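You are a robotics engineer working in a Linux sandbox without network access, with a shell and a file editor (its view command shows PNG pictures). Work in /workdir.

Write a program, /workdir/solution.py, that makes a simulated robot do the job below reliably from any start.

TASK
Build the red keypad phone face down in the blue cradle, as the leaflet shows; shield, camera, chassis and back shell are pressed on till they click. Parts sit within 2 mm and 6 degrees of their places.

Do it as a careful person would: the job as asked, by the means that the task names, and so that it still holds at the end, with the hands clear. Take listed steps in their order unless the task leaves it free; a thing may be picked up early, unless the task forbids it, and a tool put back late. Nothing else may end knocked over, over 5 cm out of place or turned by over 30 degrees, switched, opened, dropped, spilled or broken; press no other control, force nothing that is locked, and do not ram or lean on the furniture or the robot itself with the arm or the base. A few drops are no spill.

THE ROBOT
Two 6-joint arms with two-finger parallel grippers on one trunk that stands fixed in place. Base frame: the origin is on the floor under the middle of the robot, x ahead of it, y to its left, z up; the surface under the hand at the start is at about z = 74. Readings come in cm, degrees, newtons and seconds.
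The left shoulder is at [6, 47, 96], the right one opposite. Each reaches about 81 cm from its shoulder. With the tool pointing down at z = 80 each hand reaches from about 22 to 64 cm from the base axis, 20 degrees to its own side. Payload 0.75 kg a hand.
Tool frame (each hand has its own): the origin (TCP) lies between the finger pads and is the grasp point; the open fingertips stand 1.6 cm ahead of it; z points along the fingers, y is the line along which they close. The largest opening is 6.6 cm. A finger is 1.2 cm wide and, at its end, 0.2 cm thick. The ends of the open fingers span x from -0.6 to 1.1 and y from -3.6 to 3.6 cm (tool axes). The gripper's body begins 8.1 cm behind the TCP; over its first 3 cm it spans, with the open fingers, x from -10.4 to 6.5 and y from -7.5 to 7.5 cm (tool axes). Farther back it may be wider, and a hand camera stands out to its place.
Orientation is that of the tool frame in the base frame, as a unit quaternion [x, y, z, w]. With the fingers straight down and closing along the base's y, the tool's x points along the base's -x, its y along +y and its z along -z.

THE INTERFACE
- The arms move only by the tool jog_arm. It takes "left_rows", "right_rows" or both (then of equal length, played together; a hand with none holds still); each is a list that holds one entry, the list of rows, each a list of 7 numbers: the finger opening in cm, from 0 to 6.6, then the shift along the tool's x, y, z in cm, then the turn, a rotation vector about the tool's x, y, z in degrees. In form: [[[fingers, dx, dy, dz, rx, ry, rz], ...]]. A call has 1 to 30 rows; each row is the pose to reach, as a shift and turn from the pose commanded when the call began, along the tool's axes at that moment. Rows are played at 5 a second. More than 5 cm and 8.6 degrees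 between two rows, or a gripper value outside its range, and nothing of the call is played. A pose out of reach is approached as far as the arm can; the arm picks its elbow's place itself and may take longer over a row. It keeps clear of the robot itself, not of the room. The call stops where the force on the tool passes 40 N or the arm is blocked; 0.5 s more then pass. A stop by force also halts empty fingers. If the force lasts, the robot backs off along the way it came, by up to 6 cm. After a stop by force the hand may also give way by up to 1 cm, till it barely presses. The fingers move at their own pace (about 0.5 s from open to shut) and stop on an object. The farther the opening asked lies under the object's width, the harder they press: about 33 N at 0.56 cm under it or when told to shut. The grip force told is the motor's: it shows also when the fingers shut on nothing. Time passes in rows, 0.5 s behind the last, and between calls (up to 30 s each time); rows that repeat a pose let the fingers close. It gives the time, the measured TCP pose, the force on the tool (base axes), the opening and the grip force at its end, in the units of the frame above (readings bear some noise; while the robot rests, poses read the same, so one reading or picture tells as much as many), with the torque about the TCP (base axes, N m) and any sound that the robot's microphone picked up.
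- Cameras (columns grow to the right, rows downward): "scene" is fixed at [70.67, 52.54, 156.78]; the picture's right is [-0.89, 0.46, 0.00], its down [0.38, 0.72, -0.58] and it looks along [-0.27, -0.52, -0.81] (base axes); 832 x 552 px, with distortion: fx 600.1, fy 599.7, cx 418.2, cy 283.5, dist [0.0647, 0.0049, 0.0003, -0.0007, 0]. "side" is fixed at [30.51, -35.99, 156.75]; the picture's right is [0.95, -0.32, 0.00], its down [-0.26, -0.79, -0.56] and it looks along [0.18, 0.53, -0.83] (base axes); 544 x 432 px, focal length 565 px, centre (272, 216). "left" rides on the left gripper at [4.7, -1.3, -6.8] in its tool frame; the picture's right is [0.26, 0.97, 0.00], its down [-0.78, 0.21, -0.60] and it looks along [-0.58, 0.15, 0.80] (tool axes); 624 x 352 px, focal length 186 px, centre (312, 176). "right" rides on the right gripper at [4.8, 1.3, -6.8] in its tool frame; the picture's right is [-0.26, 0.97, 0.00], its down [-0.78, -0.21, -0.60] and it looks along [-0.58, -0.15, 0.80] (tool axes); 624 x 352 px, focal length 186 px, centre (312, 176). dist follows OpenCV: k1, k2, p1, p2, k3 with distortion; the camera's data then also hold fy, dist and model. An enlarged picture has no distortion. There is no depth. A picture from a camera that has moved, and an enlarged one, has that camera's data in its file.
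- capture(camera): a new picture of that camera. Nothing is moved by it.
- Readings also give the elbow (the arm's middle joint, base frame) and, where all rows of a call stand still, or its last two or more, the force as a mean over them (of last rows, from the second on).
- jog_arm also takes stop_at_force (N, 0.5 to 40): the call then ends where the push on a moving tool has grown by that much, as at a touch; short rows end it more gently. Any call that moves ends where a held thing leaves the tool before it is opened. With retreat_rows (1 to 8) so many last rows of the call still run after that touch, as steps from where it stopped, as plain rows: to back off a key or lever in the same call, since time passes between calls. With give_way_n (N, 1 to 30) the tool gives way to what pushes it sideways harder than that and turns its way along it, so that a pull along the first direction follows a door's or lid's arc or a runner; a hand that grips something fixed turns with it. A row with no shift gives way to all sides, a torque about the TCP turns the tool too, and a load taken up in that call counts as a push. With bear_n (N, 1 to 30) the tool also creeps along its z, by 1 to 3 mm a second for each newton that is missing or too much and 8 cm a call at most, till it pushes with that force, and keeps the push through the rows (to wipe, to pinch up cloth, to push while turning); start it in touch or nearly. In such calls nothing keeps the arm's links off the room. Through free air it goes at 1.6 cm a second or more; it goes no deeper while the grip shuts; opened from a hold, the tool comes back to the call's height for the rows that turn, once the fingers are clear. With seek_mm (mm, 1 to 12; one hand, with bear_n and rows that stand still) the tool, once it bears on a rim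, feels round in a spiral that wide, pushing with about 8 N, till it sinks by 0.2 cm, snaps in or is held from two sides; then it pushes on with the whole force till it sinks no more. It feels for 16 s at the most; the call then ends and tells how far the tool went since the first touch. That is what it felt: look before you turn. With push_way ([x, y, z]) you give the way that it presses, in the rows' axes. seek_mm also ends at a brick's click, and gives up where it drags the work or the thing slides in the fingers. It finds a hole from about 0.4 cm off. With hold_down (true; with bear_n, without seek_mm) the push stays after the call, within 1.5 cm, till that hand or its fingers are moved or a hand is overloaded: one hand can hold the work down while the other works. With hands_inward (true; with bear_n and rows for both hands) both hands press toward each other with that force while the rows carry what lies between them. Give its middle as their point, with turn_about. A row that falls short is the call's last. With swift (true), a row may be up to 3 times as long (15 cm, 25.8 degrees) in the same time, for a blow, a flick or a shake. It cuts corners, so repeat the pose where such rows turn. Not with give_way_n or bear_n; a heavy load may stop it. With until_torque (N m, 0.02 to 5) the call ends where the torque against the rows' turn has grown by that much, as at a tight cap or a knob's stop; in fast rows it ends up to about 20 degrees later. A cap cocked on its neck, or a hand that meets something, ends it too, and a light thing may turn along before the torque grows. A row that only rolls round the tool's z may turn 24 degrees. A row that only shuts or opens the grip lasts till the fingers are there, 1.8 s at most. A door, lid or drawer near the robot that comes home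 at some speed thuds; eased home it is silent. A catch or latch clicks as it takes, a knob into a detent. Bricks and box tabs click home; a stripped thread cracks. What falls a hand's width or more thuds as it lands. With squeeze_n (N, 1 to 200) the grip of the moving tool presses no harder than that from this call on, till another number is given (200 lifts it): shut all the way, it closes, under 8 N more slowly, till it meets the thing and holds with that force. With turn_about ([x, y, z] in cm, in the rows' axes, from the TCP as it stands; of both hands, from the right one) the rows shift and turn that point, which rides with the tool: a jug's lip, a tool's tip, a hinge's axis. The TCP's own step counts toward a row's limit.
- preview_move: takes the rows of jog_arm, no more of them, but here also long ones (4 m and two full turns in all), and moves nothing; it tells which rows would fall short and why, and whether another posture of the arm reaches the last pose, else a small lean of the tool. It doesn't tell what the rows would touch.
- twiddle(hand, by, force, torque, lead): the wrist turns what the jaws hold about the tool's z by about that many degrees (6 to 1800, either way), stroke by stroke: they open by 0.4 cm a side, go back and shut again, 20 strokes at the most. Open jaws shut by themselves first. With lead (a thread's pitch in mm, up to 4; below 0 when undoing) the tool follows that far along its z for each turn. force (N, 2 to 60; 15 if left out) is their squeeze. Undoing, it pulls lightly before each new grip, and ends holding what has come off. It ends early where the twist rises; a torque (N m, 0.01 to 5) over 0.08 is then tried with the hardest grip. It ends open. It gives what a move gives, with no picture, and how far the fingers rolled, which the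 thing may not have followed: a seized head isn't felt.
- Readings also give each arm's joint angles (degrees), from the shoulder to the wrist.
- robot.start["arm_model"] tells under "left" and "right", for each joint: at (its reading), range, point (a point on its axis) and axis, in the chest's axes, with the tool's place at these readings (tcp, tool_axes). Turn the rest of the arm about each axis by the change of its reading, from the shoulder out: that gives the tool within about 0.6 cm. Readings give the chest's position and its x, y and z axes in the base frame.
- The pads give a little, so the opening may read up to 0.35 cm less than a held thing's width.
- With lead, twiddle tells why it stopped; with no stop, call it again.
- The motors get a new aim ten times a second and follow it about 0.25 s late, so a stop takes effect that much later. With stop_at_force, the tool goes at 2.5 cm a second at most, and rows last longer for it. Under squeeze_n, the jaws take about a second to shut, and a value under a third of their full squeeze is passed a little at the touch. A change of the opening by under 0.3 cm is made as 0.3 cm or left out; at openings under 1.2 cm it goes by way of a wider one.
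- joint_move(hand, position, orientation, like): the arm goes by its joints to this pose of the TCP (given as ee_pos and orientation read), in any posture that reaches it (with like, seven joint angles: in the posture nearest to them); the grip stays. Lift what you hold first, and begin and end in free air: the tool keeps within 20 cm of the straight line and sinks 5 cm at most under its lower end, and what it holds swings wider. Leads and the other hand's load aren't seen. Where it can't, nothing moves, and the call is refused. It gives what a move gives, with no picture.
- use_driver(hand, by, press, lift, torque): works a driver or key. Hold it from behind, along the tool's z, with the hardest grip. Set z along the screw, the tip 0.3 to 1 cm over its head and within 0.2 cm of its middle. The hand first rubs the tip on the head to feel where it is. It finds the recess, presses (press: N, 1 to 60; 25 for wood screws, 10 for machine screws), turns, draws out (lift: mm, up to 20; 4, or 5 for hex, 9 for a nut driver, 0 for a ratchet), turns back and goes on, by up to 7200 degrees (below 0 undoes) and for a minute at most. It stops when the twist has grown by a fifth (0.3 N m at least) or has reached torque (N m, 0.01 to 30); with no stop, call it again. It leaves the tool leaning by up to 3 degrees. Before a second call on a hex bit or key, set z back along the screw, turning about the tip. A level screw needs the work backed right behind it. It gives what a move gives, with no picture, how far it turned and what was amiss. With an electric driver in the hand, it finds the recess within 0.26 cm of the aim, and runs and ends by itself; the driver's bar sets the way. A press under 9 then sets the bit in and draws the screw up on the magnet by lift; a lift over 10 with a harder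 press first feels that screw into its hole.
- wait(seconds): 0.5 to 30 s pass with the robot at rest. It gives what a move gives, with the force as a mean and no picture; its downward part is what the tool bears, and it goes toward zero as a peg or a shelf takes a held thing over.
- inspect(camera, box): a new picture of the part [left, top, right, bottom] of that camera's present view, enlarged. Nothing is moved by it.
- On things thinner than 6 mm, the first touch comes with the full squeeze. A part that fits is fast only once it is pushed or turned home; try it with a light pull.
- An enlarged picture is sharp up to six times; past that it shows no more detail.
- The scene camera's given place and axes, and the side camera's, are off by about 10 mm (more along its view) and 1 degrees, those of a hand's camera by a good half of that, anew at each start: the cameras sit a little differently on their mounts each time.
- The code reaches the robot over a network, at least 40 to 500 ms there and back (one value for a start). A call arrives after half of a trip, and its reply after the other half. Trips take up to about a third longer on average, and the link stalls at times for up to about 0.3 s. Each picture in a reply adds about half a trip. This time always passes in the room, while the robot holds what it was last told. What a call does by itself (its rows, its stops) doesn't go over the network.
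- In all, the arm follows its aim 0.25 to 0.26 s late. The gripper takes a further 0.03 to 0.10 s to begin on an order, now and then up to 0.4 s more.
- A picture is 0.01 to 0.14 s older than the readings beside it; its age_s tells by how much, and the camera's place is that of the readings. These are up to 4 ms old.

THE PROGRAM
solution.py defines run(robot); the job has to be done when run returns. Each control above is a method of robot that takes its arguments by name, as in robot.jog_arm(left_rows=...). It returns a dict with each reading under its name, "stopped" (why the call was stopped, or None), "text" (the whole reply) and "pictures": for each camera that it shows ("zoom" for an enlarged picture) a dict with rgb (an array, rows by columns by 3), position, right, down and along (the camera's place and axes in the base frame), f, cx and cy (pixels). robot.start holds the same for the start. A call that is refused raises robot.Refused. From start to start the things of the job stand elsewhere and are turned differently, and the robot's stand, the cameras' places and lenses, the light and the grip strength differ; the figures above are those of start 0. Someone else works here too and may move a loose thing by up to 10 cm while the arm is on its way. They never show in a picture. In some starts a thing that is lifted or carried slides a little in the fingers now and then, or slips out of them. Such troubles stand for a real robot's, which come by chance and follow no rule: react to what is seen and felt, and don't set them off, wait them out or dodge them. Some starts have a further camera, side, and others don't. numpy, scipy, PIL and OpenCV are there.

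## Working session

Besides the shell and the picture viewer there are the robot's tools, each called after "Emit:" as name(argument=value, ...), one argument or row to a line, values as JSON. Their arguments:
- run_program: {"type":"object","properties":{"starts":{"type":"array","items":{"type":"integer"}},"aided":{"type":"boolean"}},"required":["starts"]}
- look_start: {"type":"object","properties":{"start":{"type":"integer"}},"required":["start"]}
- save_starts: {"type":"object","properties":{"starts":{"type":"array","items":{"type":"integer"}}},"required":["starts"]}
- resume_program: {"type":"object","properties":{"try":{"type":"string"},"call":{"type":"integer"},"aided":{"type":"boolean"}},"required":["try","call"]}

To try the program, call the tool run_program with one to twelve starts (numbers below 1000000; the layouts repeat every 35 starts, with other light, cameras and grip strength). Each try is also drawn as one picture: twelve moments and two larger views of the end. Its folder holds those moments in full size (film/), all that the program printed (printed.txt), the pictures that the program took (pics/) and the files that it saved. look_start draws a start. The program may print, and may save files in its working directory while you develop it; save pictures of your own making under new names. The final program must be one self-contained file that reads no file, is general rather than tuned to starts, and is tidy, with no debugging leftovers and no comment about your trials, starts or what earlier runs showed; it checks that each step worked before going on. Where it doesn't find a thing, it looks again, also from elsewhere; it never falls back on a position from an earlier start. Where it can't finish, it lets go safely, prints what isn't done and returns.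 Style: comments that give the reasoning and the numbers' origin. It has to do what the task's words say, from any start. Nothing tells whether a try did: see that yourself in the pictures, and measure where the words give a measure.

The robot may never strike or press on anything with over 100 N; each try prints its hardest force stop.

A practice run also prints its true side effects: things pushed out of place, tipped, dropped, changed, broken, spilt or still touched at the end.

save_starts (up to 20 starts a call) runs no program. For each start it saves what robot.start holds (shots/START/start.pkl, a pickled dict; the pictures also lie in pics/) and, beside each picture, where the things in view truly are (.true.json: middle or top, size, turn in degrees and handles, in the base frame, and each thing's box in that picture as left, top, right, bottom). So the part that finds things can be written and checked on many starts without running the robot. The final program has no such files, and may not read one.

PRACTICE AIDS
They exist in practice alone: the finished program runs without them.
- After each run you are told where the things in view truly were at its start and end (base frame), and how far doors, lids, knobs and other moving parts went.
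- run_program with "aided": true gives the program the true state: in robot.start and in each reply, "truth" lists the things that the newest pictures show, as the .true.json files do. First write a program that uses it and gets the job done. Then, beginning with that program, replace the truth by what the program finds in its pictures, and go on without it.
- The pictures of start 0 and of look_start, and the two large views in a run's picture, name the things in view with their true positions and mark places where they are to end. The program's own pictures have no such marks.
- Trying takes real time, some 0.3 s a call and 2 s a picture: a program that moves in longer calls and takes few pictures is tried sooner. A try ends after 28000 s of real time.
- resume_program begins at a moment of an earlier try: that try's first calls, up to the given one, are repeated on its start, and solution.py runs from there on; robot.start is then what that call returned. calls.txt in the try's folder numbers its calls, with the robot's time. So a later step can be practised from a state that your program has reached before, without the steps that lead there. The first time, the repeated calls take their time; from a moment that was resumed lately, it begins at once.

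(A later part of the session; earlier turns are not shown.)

View /workdir/v/m0.png

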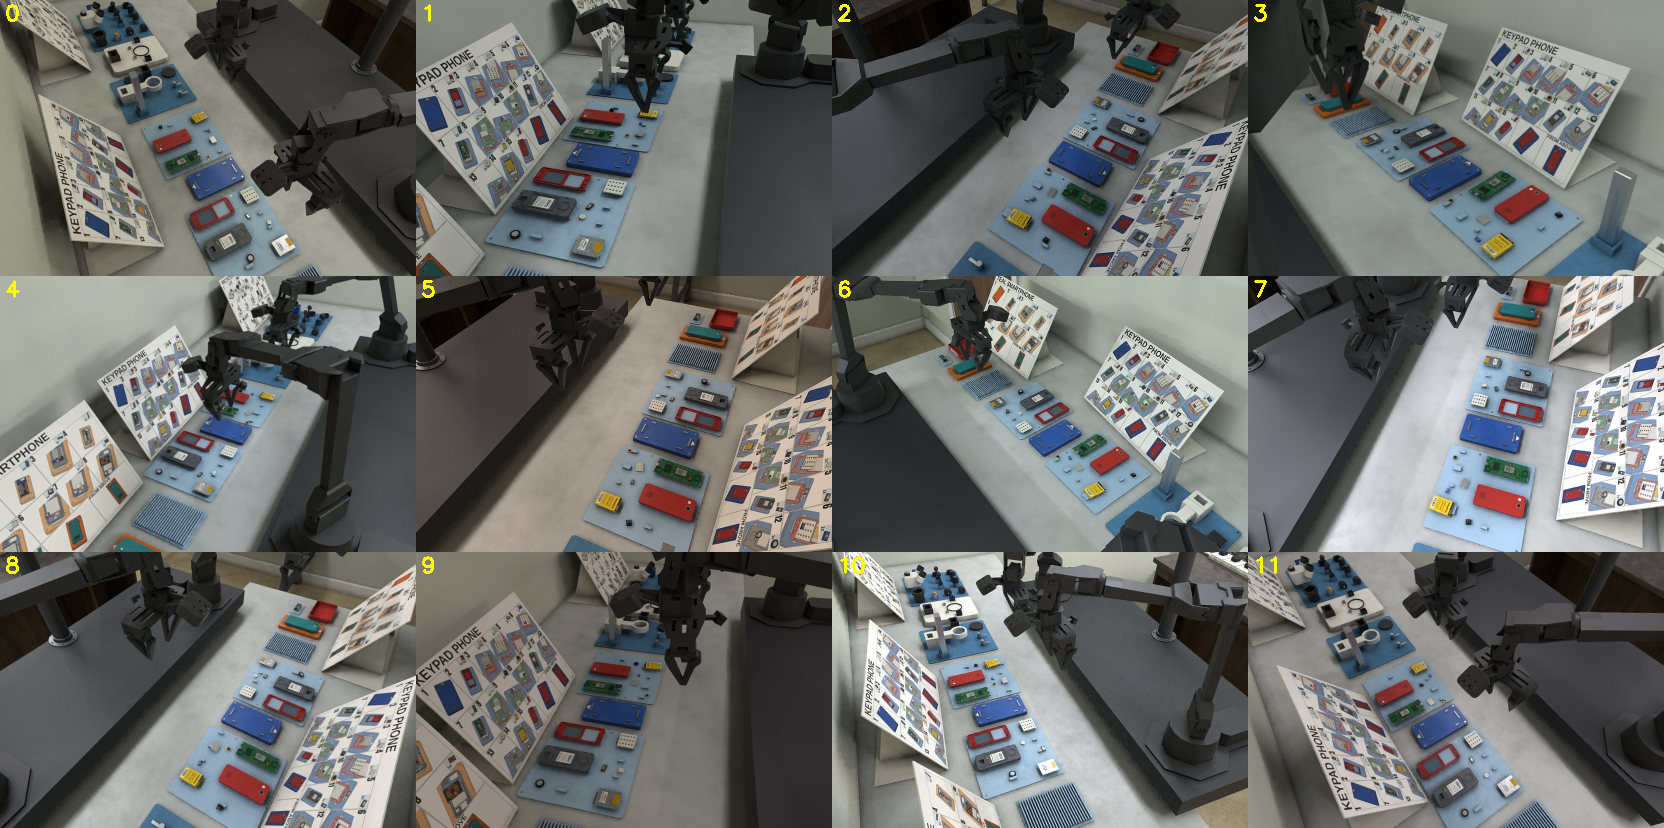

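View /workdir/v/m2.png

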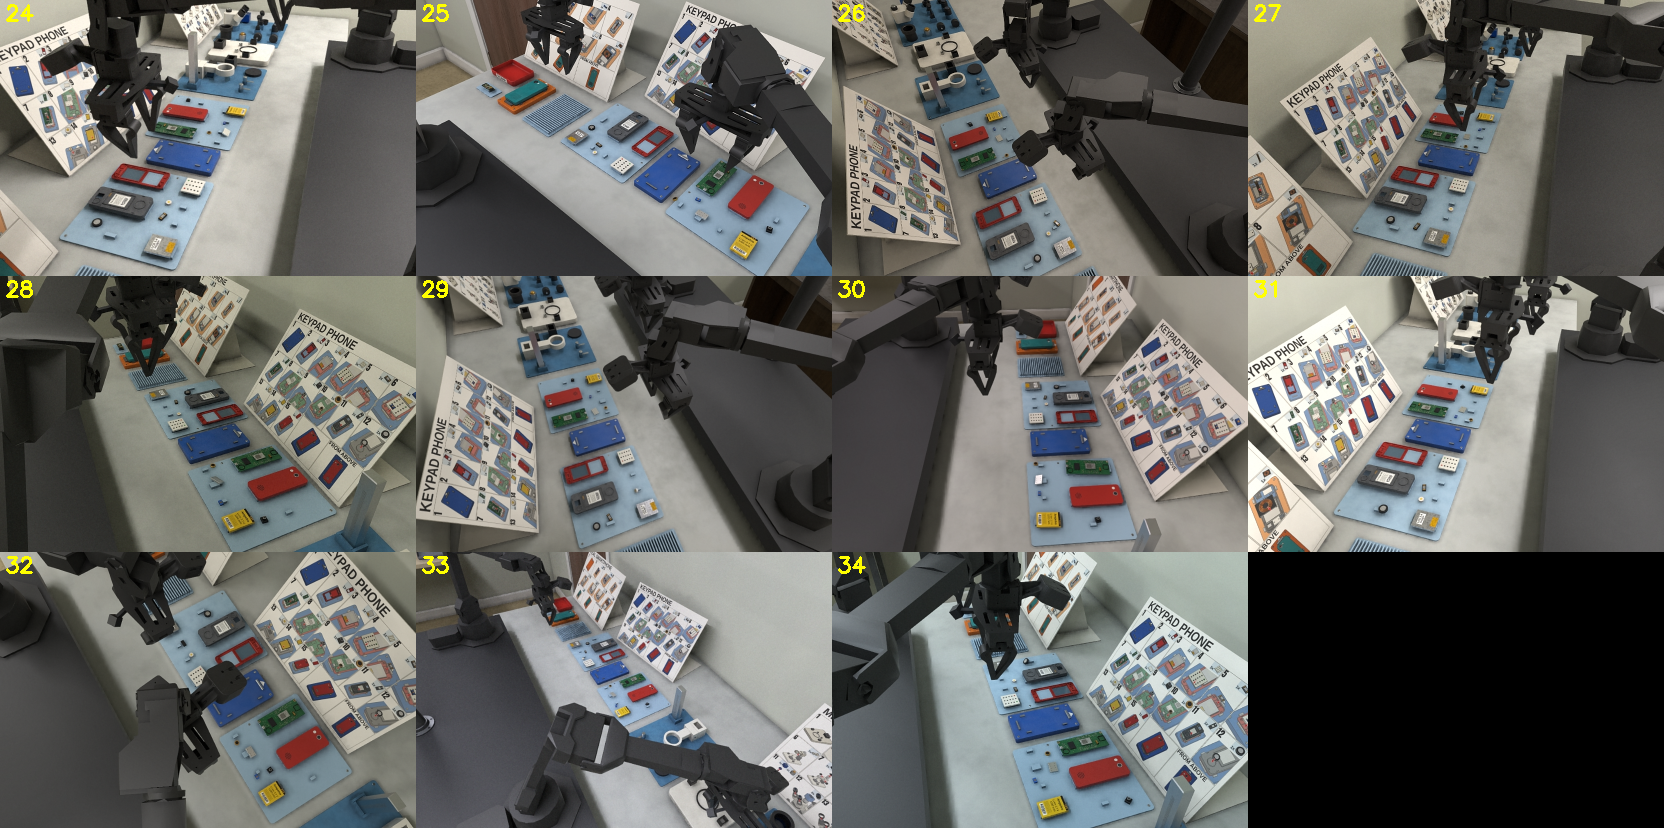

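```bash
cd /workdir; cat > solution.py <<'E'
def run(robot):
    for y in (60,130,200,280):
      for x in (400,510,620):
        r=robot.inspect(camera="scene",box=[x,y,x+150,y+100])
    print(r['text'])
    for box in ([300,290,470,400],[270,220,440,330],[400,330,570,440],[380,400,620,550],[200,220,370,330]):
        robot.inspect(camera="scene",box=box)
E
```

```text
(no output)
```

Emit:
run_program(
  starts=[3],
)

```text
start 3: the program ran to its end; ended at 5 s after 17 calls; force stops 0; side effects: none; picture: runs/004_start3/film.png
truly, at the start (base frame, cm): front housing middle [58.0, 7.0, 75.6], turned -90.0 degrees; display module middle [45.5, 23.8, 75.3], turned -90.0 degrees; rubber keypad middle [45.5, 7.0, 75.4], turned -90.0 degrees; earpiece capsule middle [49.0, 16.2, 74.6], turned -99.0 degrees; blue microphone middle [44.0, -23.1, 74.6], turned -95.0 degrees; green main board middle [57.7, -13.0, 75.3], turned -86.0 degrees; brass buzzer motor middle [47.0, -10.7, 74.6], turned -92.0 degrees; round loudspeaker middle [53.7, 23.9, 74.7], turned -93.0 degrees; white torch lamp middle [46.0, 16.6, 74.7], turned -77.0 degrees; yellow battery middle [45.5, -27.2, 75.4], turned -90.0 degrees; processor shield middle [48.6, -19.7, 74.6], turned -88.0 degrees; camera module middle [61.8, -29.0, 74.9], turned -102.0 degrees; grey chassis middle [58.0, 16.0, 75.7], turned -90.0 degrees; red back shell middle [58.0, -22.0, 75.5], turned -90.0 degrees; teal back cover middle [48.8, 50.5, 76.3], turned -90.0 degrees; smartphone frame middle [48.8, 50.5, 76.0], turned -90.0 degrees
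truly, at the end (base frame, cm): front housing middle [58.0, 7.0, 75.6], turned -90.0 degrees; display module middle [45.5, 23.8, 75.3], turned -90.0 degrees; rubber keypad middle [45.5, 7.0, 75.4], turned -90.0 degrees; earpiece capsule middle [49.0, 16.2, 74.6], turned -99.0 degrees; blue microphone middle [44.0, -23.1, 74.6], turned -95.0 degrees; green main board middle [57.7, -13.0, 75.3], turned -86.0 degrees; brass buzzer motor middle [47.0, -10.7, 74.6], turned -92.0 degrees; round loudspeaker middle [53.7, 23.9, 74.7], turned -93.0 degrees; white torch lamp middle [46.0, 16.6, 74.7], turned -77.0 degrees; yellow battery middle [45.5, -27.2, 75.4], turned -90.0 degrees; processor shield middle [48.6, -19.7, 74.6], turned -88.0 degrees; camera module middle [61.8, -29.0, 74.9], turned -102.0 degrees; grey chassis middle [58.0, 16.0, 75.7], turned -90.0 degrees; red back shell middle [58.0, -22.0, 75.5], turned -90.0 degrees; teal back cover middle [48.8, 50.5, 76.3], turned -90.0 degrees; smartphone frame middle [48.8, 50.5, 76.0], turned -90.0 degrees
5.53 times; it has an f, cx and cy of its own
```

```bash
cd /workdir; cat > /tmp/m.py <<'E'
import cv2,numpy as np,json
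d='runs/004_start3/pics/'
# mosaic in scene px x6, then rectify leaflet
S=5.5
M=np.zeros((int(552*S),int(832*S),3),np.uint8)
j0=json.load(open(d+'000_scene.json'))
for i in range(1,13):
    im=cv2.imread(d+f'{i:03d}_zoom.png'); j=json.load(open(d+f'{i:03d}_zoom.json'))
    k=j0['f']*S/j['f']
    A=np.array([[k,0,j0['cx']*S-k*j['cx']],[0,k,j0['cy']*S-k*j['cy']]])
    w=cv2.warpAffine(im,A,M.shape[1::-1],flags=cv2.INTER_CUBIC); m=cv2.warpAffine(np.ones(im.shape[:2],np.uint8),A,M.shape[1::-1],flags=cv2.INTER_NEAREST)
    m=cv2.erode(m,np.ones((5,5)))
    M[m>0]=w[m>0]
src=np.float32([[492,54],[764,134],[642,378],[394,230]])*S
H=cv2.getPerspectiveTransform(src,np.float32([[0,0],[2400,0],[2400,1700],[0,1700]]))
R=cv2.warpPerspective(M,H,(2400,1700),flags=cv2.INTER_CUBIC)
cv2.imwrite('v/leaf.png',R)
cv2.imwrite('v/leaf_a.png',R[150:,:1250]);cv2.imwrite('v/leaf_b.png',R[150:,1150:])
E
python3 /tmp/m.py
```

```text
(no output)
```

View /workdir/v/leaf_a.png

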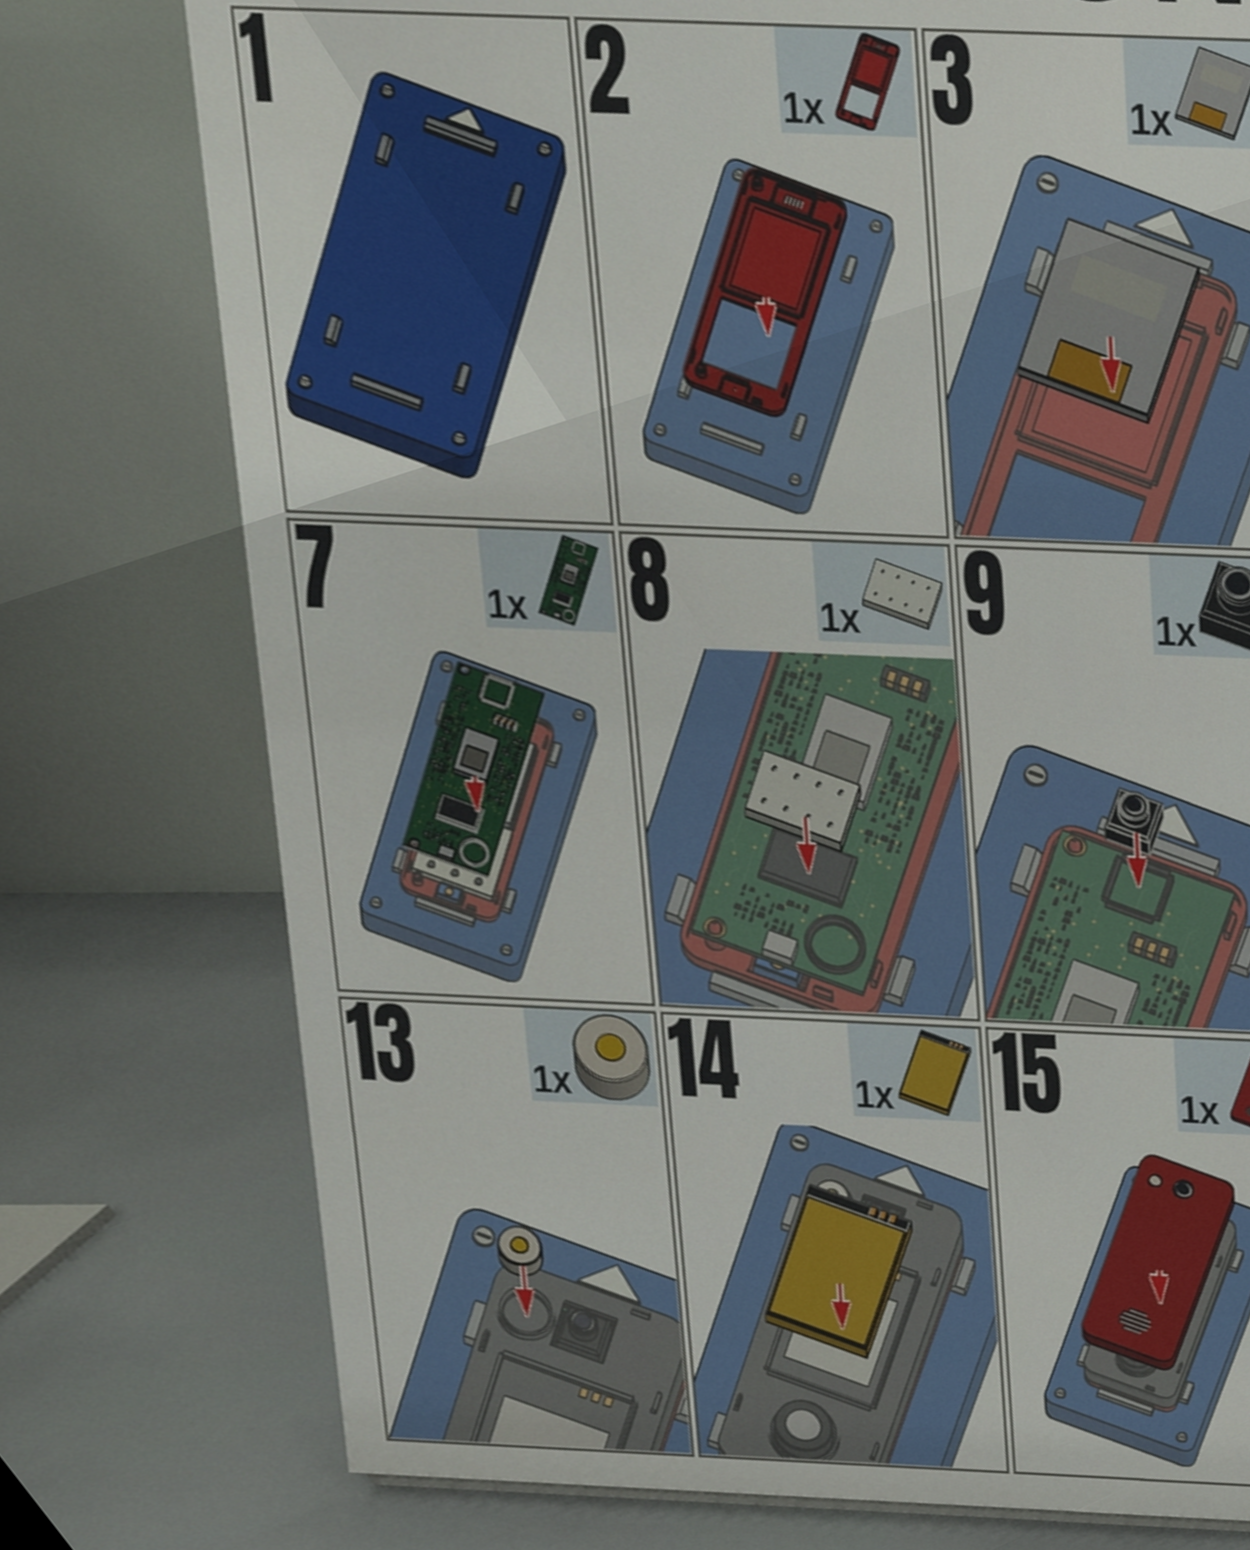

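View /workdir/v/leaf_b.png

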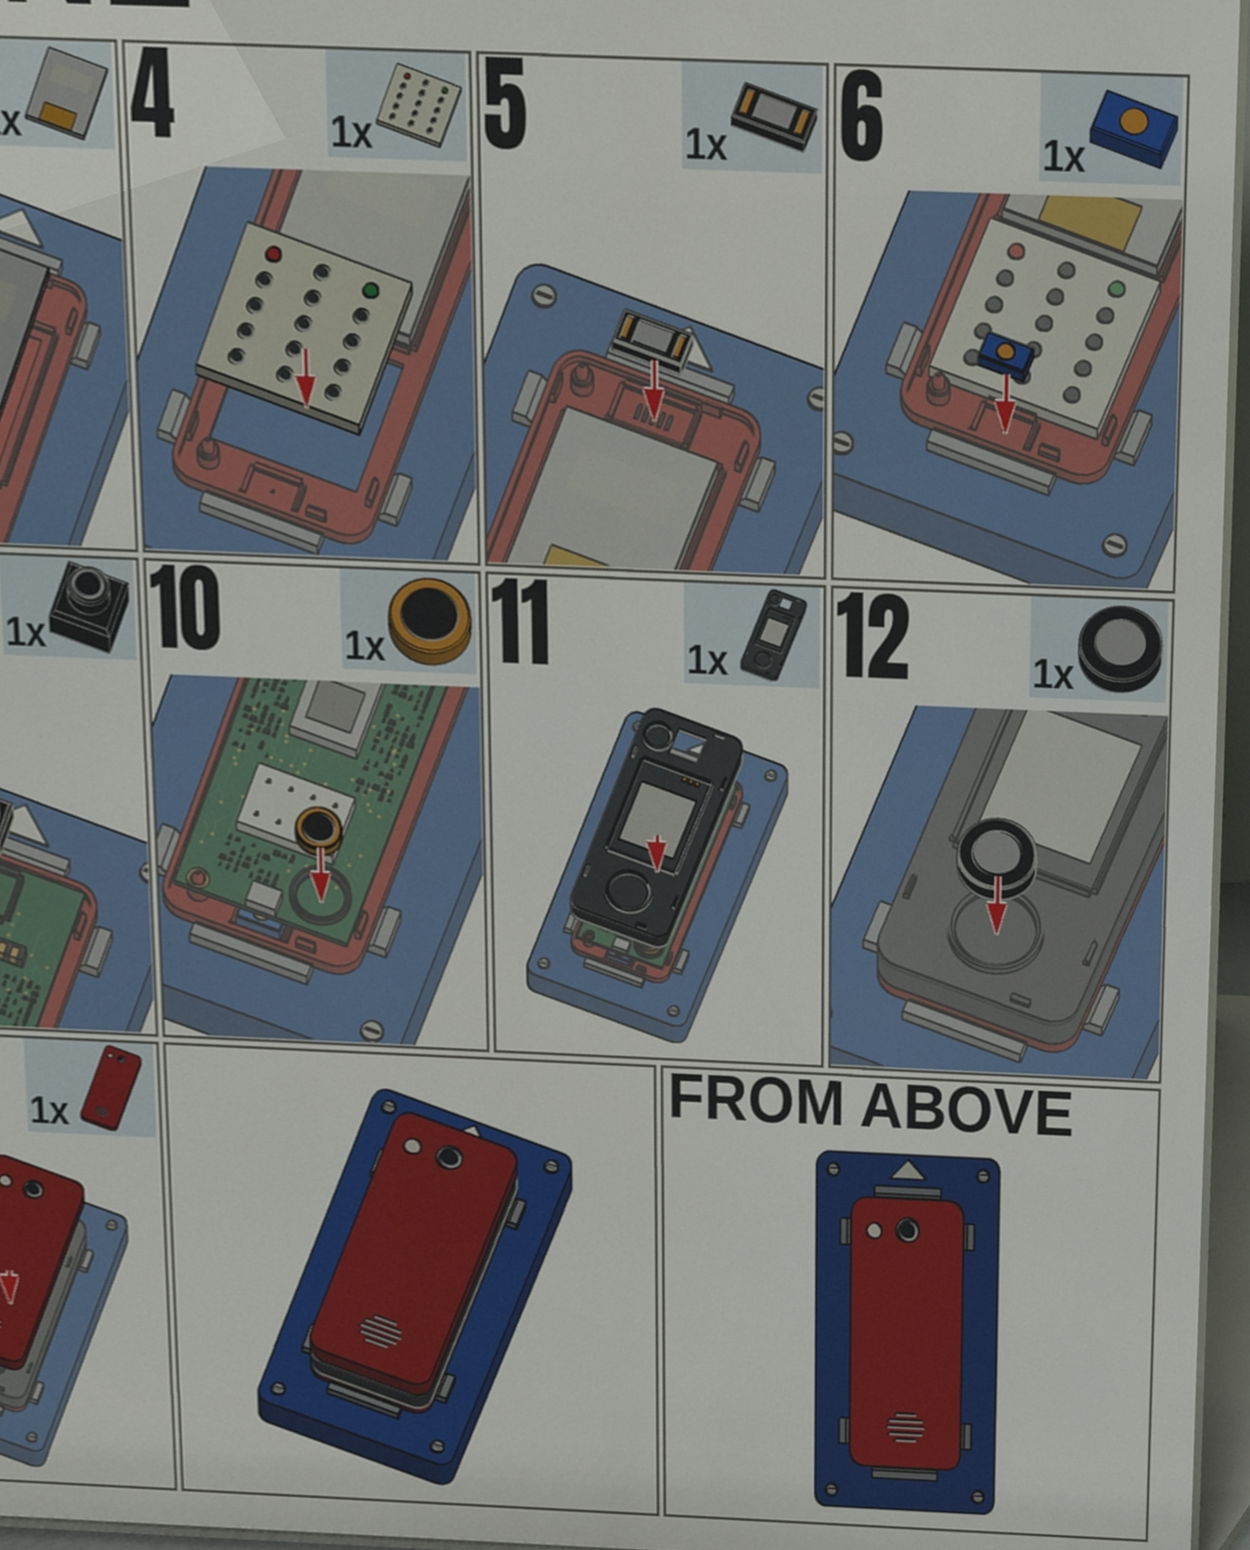

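View /workdir/runs/004_start3/pics/013_zoom.png

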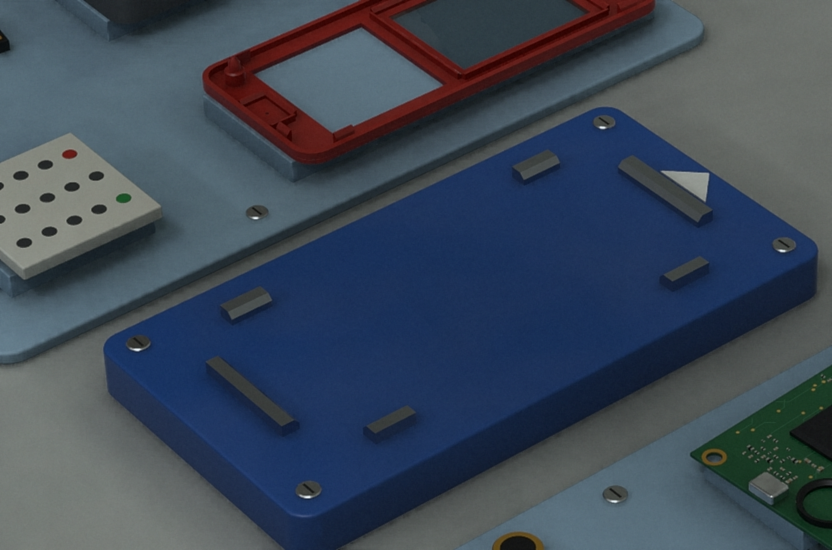

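View /workdir/runs/004_start3/pics/014_zoom.png

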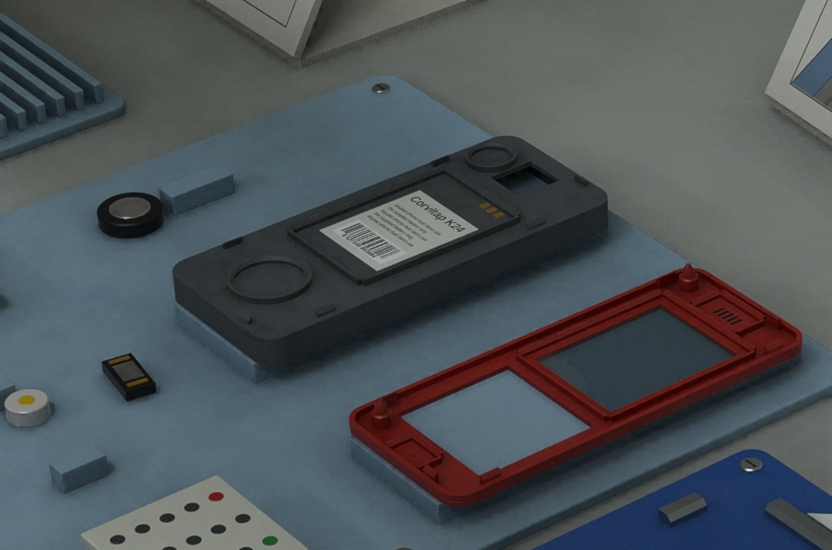

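View /workdir/runs/004_start3/pics/016_zoom.png

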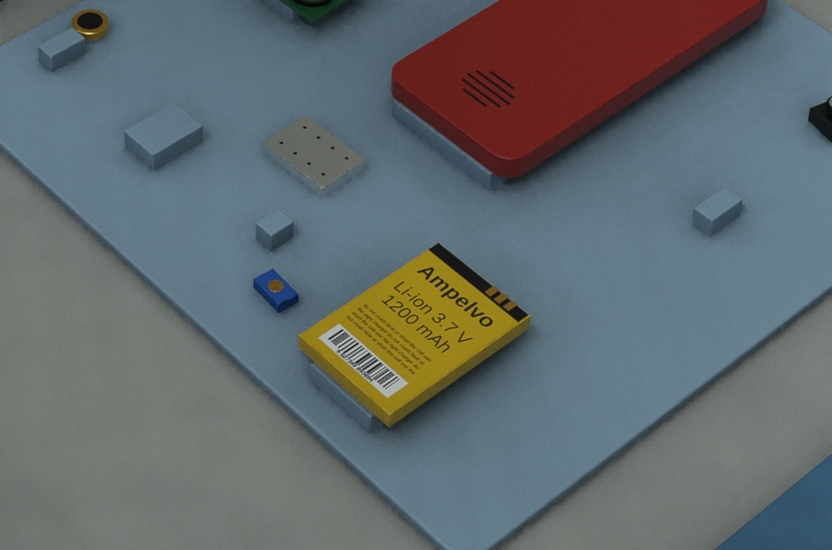

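```bash
cd /workdir; python3 - <<'E'
import json,glob
for s in range(35):
    T={}
    for f in glob.glob(f'shots/{s}/pics/*.true.json'):
        for t in json.load(open(f))['things']: T[t['name']]=t
    for k,t in T.items():
        if t['tilt']>0 and 'leaf' not in k: print(s,k,t['centre'],t['yaw'],t['tilt'],t['foot_top_z'],t['size'])
    ex=[ (k,set(t)-{'name','centre','size','yaw','tilt','foot_top_z','box'}) for k,t in T.items() if set(t)-{'name','centre','size','yaw','tilt','foot_top_z','box'}]
    if ex: print(s,ex)
E
```

```text
8 round loudspeaker [52.8, 33.9, 75.0] -92.0 26 [74.3, 75.7] [2.0, 2.0, 0.5]
8 processor shield [41.5, -6.1, 75.0] -91.0 30 [74.4, 75.6] [2.6, 1.8, 0.4]
8 camera module [50.4, -20.3, 75.1] -87.0 45 [74.4, 75.9] [1.2, 1.2, 1.0]
14 white torch lamp [40.6, 17.2, 75.0] -105.0 53 [74.3, 75.7] [1.2, 1.2, 0.6]
14 processor shield [39.5, -11.3, 75.0] -89.0 30 [74.4, 75.6] [2.6, 1.8, 0.4]
15 blue microphone [40.8, -12.3, 75.0] -103.0 49 [74.4, 75.7] [1.2, 0.7, 0.4]
16 earpiece capsule [39.4, 32.2, 74.8] -87.0 90 [74.4, 75.3] [1.8, 0.9, 0.4]
16 brass buzzer motor [40.1, 4.4, 75.0] -69.0 60 [74.3, 75.7] [1.2, 1.2, 0.4]
16 processor shield [41.7, -1.5, 75.0] -92.0 25 [74.4, 75.5] [2.6, 1.8, 0.4]
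18 blue microphone [45.4, -12.5, 74.9] -70.0 45 [74.4, 75.5] [1.2, 0.7, 0.4]
18 round loudspeaker [55.6, 28.2, 75.2] -73.0 46 [74.2, 76.3] [2.0, 2.0, 0.5]
19 processor shield [46.5, -7.3, 74.9] -127.0 25 [74.4, 75.5] [2.6, 1.8, 0.4]
20 blue microphone [46.4, -21.4, 74.7] -90.0 90 [74.4, 75.1] [1.2, 0.7, 0.4]
20 processor shield [45.0, -16.7, 75.1] -88.0 10 [74.8, 75.5] [2.6, 1.8, 0.4]
21 processor shield [46.8, -0.6, 75.0] -74.0 27 [74.4, 75.6] [2.6, 1.8, 0.4]
21 camera module [52.9, -14.1, 75.0] -106.0 90 [74.4, 75.6] [1.2, 1.2, 1.0]
22 processor shield [47.0, -11.7, 74.9] -91.0 25 [74.4, 75.5] [2.6, 1.8, 0.4]
24 processor shield [39.4, -6.2, 75.0] -89.0 28 [74.4, 75.6] [2.6, 1.8, 0.4]
25 brass buzzer motor [41.3, 5.9, 74.4] -80.0 30 [73.9, 74.9] [1.2, 1.2, 0.4]
25 processor shield [41.2, -1.4, 75.1] -85.0 13 [74.7, 75.5] [2.6, 1.8, 0.4]
27 camera module [50.1, -18.2, 75.1] -88.0 46 [74.4, 75.9] [1.2, 1.2, 1.0]
28 processor shield [41.6, -5.4, 75.0] -66.0 26 [74.4, 75.5] [2.6, 1.8, 0.4]
29 white torch lamp [41.4, 28.0, 75.0] -75.0 61 [74.2, 75.9] [1.2, 1.2, 0.6]
30 processor shield [44.6, -16.0, 75.1] -98.0 19 [74.5, 75.6] [2.6, 1.8, 0.4]
32 earpiece capsule [42.1, 22.9, 74.6] -88.0 180 [74.4, 74.8] [1.8, 0.9, 0.4]
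32 processor shield [41.6, -11.5, 75.0] -90.0 28 [74.4, 75.6] [2.6, 1.8, 0.4]
33 processor shield [46.4, -11.4, 75.1] -82.0 16 [74.6, 75.6] [2.6, 1.8, 0.4]
34 round loudspeaker [49.7, 28.7, 75.2] -80.0 45 [74.2, 76.3] [2.0, 2.0, 0.5]
```

```bash
cd /workdir; cat > solution.py <<'E'
import numpy as np, time, os, sys, pickle
from scipy.spatial.transform import Rotation as Rot
np.set_printoptions(precision=3,suppress=True,linewidth=200)
def run(robot):
    print(os.getcwd(), sys.version, os.cpu_count(), os.path.exists('/workdir/shots'))
    st={'r':robot.start}
    def pose(h):
        r=st['r']; return np.array(r[h+'_ee_pos'],float),Rot.from_quat(r[h+'_orientation'])
    def jog(h,rows,**k):
        t=time.time()
        r=robot.jog_arm(**{h+'_rows':[[list(map(float,x)) for x in rows]]},**k); st['r']=r
        st['dt']=time.time()-t
        return r
    def rel(h,d,g=6.6,n=None,hold=0,rv=(0,0,0)):
        p,R=pose(h); dt=R.inv().apply(d); rv=R.inv().apply(rv)
        n=n or int(max(1,np.ceil(np.linalg.norm(d)/2.0),np.ceil(np.linalg.norm(rv)/5)))
        rows=[[g,*(dt*(i+1)/n),*(rv*(i+1)/n)] for i in range(n)]
        r=jog(h,rows+[rows[-1]]*hold)
        p2,R2=pose(h)
        print(h,'cmd',np.array(d),'got',p2-p,'rot',(R2*R.inv()).as_rotvec(degrees=True),'F',r[h+'_ft_force'],'q',r[h+'_joint angles'],'t',r['t'],round(st['dt'],2),r['stopped'])
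        return r
    p,R=pose('left')
    r=rel('left',np.array([50,14,82])-p)
    print(r['text']); print({k:(v if k!='pictures' else list(v)) for k,v in r.items() if k!='text'})
    r=robot.wait(seconds=1); st['r']=r; print(r['text'])
    for ax in range(3):
        for s in [0.1]*8+[-0.1]*10+[0.3]*3+[-0.3]*3:
            d=np.zeros(3); d[ax]=s
            rel('left',d)
        print()
    t=time.time(); r=robot.capture(camera='left'); print(time.time()-t, r['text'], list(r), {k:v for k,v in r['pictures']['left'].items() if k!='rgb'})
    t=time.time(); r=robot.inspect(camera='left',box=[208,117,416,235]); print(time.time()-t, r['text'], list(r), {k:v for k,v in r['pictures']['zoom'].items() if k!='rgb'})
E
```

```text
(no output)
```

Emit:
run_program(
  starts=[0],
)

```text
start 0: the program ran to its end; ended at 70 s after 76 calls; force stops 0; side effects: none; picture: runs/005_start0/film.png
truly, at the start (base frame, cm): front housing middle [53.0, 22.0, 75.6], turned -90.0 degrees; display module middle [40.3, 38.5, 75.3], turned -90.0 degrees; rubber keypad middle [40.5, 22.0, 75.4], turned -90.0 degrees; earpiece capsule middle [44.2, 27.2, 74.6], turned -84.0 degrees; blue microphone middle [39.7, -5.8, 74.6], turned -101.0 degrees; green main board middle [53.0, 2.0, 75.3], turned -90.0 degrees; brass buzzer motor middle [44.9, 3.8, 74.6], turned -85.0 degrees; round loudspeaker middle [49.7, 37.2, 74.7], turned -84.0 degrees; white torch lamp middle [39.9, 31.5, 74.7], turned -92.0 degrees; yellow battery middle [40.3, -12.4, 75.4], turned -86.0 degrees; processor shield middle [40.5, -1.3, 75.3], turned -90.0 degrees; camera module middle [54.1, -15.0, 74.9], turned -112.0 degrees; grey chassis middle [53.0, 31.0, 75.7], turned -90.0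 degrees; red back shell middle [53.0, -7.0, 75.5], turned -90.0 degrees; stage clip middle [40.3, -26.0, 75.8], turned -90.0 degrees; microscope column middle [57.0, -24.8, 83.3], turned -90.0 degrees
truly, at the end (base frame, cm): front housing middle [53.0, 22.0, 75.6], turned -90.0 degrees; display module middle [40.3, 38.5, 75.3], turned -90.0 degrees; rubber keypad middle [40.5, 22.0, 75.4], turned -90.0 degrees; earpiece capsule middle [44.2, 27.2, 74.6], turned -84.0 degrees; blue microphone middle [39.7, -5.8, 74.6], turned -101.0 degrees; green main board middle [53.0, 2.0, 75.3], turned -90.0 degrees; brass buzzer motor middle [44.9, 3.8, 74.6], turned -85.0 degrees; round loudspeaker middle [49.7, 37.2, 74.7], turned -84.0 degrees; white torch lamp middle [39.9, 31.5, 74.7], turned -92.0 degrees; yellow battery middle [40.3, -12.4, 75.4], turned -86.0 degrees; processor shield middle [40.5, -1.3, 75.3], turned -90.0 degrees; camera module middle [54.1, -15.0, 74.9], turned -112.0 degrees; grey chassis middle [53.0, 31.0, 75.7], turned -90.0 degrees; red back shell middle [53.0, -7.0, 75.5], turned -90.0 degrees; keypad phone leaflet middle [77.8, 3.0, 87.3], turned -91.0 degrees; stage clip middle [40.3, -26.0, 75.8], turned -90.0 degrees
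.0, 57.7, 0.0, 74.1, 36.8] t 59.0 0.63 None
left cmd [ 0.   0.  -0.1] got [ 0.02 -0.02  0.  ] rot [0. 0. 0.] F [0.0, -0.5, -0.3] q [37.0, 49.7, 0.0, 57.7, 0.0, 74.1, 36.8] t 59.9 1.61 None
left cmd [ 0.   0.  -0.1] got [ 0.09 -0.04 -0.01] rot [-0.229 -0.229  0.   ] F [2.3, -2.4, 0.8] q [37.0, 49.7, 0.0, 57.7, 0.0, 73.8, 36.8] t 60.8 0.68 None
left cmd [ 0.   0.  -0.1] got [-0.01  0.01 -0.02] rot [0. 0. 0.] F [0.7, -0.2, 0.0] q [37.0, 49.7, 0.0, 57.8, 0.0, 73.8, 36.8] t 61.6 0.59 None
left cmd [ 0.   0.  -0.1] got [ 0.03 -0.03  0.  ] rot [-0.    -0.115 -0.001] F [1.5, -0.6, 0.5] q [37.0, 49.7, 0.0, 57.8, 0.0, 73.6, 36.8] t 62.5 0.66 None
left cmd [ 0.   0.  -0.1] got [ 0.02 -0.06 -0.1 ] rot [-0.115 -0.114  0.   ] F [3.7, -2.0, -0.3] q [37.0, 49.7, 0.0, 57.9, 0.0, 73.3, 36.8] t 63.4 0.68 None
left cmd [ 0.   0.  -0.1] got [ 0.    0.   -0.03] rot [0. 0. 0.] F [1.3, 0.0, 0.4] q [37.0, 49.7, 0.0, 57.9, 0.0, 73.3, 36.8] t 64.3 0.61 None
left cmd [0.  0.  0.3] got [-0.01  0.01  0.  ] rot [0. 0. 0.] F [-0.6, -0.2, 0.3] q [37.0, 49.7, 0.0, 58.0, 0.0, 73.2, 36.8] t 65.2 1.31 None
left cmd [0.  0.  0.3] got [-0.1   0.11  0.01] rot [0.23  0.344 0.   ] F [-0.8, 1.8, -0.7] q [37.0, 49.7, 0.0, 58.0, 0.0, 73.7, 36.8] t 66.1 0.55 None
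left cmd [0.  0.  0.3] got [-0.1   0.08  0.  ] rot [ 0.229  0.229 -0.   ] F [-1.2, 1.9, -0.7] q [37.0, 49.7, 0.0, 58.0, 0.0, 74.0, 36.8] t 67.0 0.55 None
left cmd [ 0.   0.  -0.3] got [ 0.   -0.01  0.02] rot [0. 0. 0.] F [-0.2, 1.2, -0.5] q [37.0, 49.7, 0.0, 57.9, 0.0, 74.1, 36.8] t 67.9 0.55 None
left cmd [ 0.   0.  -0.3] got [ 0.06 -0.08  0.02] rot [-0.115 -0.114  0.   ] F [0.0, 0.0, 0.7] q [37.0, 49.7, 0.0, 57.9, 0.0, 73.8, 36.8] t 68.8 0.66 None
left cmd [ 0.   0.  -0.3] got [ 0.12 -0.06 -0.01] rot [-0.344 -0.343  0.001] F [-0.2, -0.2, 0.5] q [37.0, 49.7, 0.0, 57.9, 0.0, 73.4, 36.8] t 69.6 0.56 None

1.3358547687530518 taken ['stopped', 'text', 'taken', 'pictures'] {'position': array([45.22, 12.63, 88.52]), 'right': array([-0.254,  0.967,  0.016]), 'down': array([0.784, 0.196, 0.589]), 'along': array([ 0.567,  0.162, -0.808]), 'f': 186.1, 'cx': 312.0, 'cy': 176.0, 'age_s': 0.019}
0.5752584934234619 2.98 times; it has an f, cx and cy of its own ['stopped', 'text', '2.98 times; it has an f, cx and cy of its own', 'pictures'] {'position': array([45.22, 12.63, 88.52]), 'right': array([-0.254,  0.967,  0.016]), 'down': array([0.784, 0.196, 0.59 ]), 'along': array([ 0.567,  0.162, -0.808]), 'f': 555.1, 'cx': 312.0, 'cy': 176.0, 'age_s': 0.045}
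```

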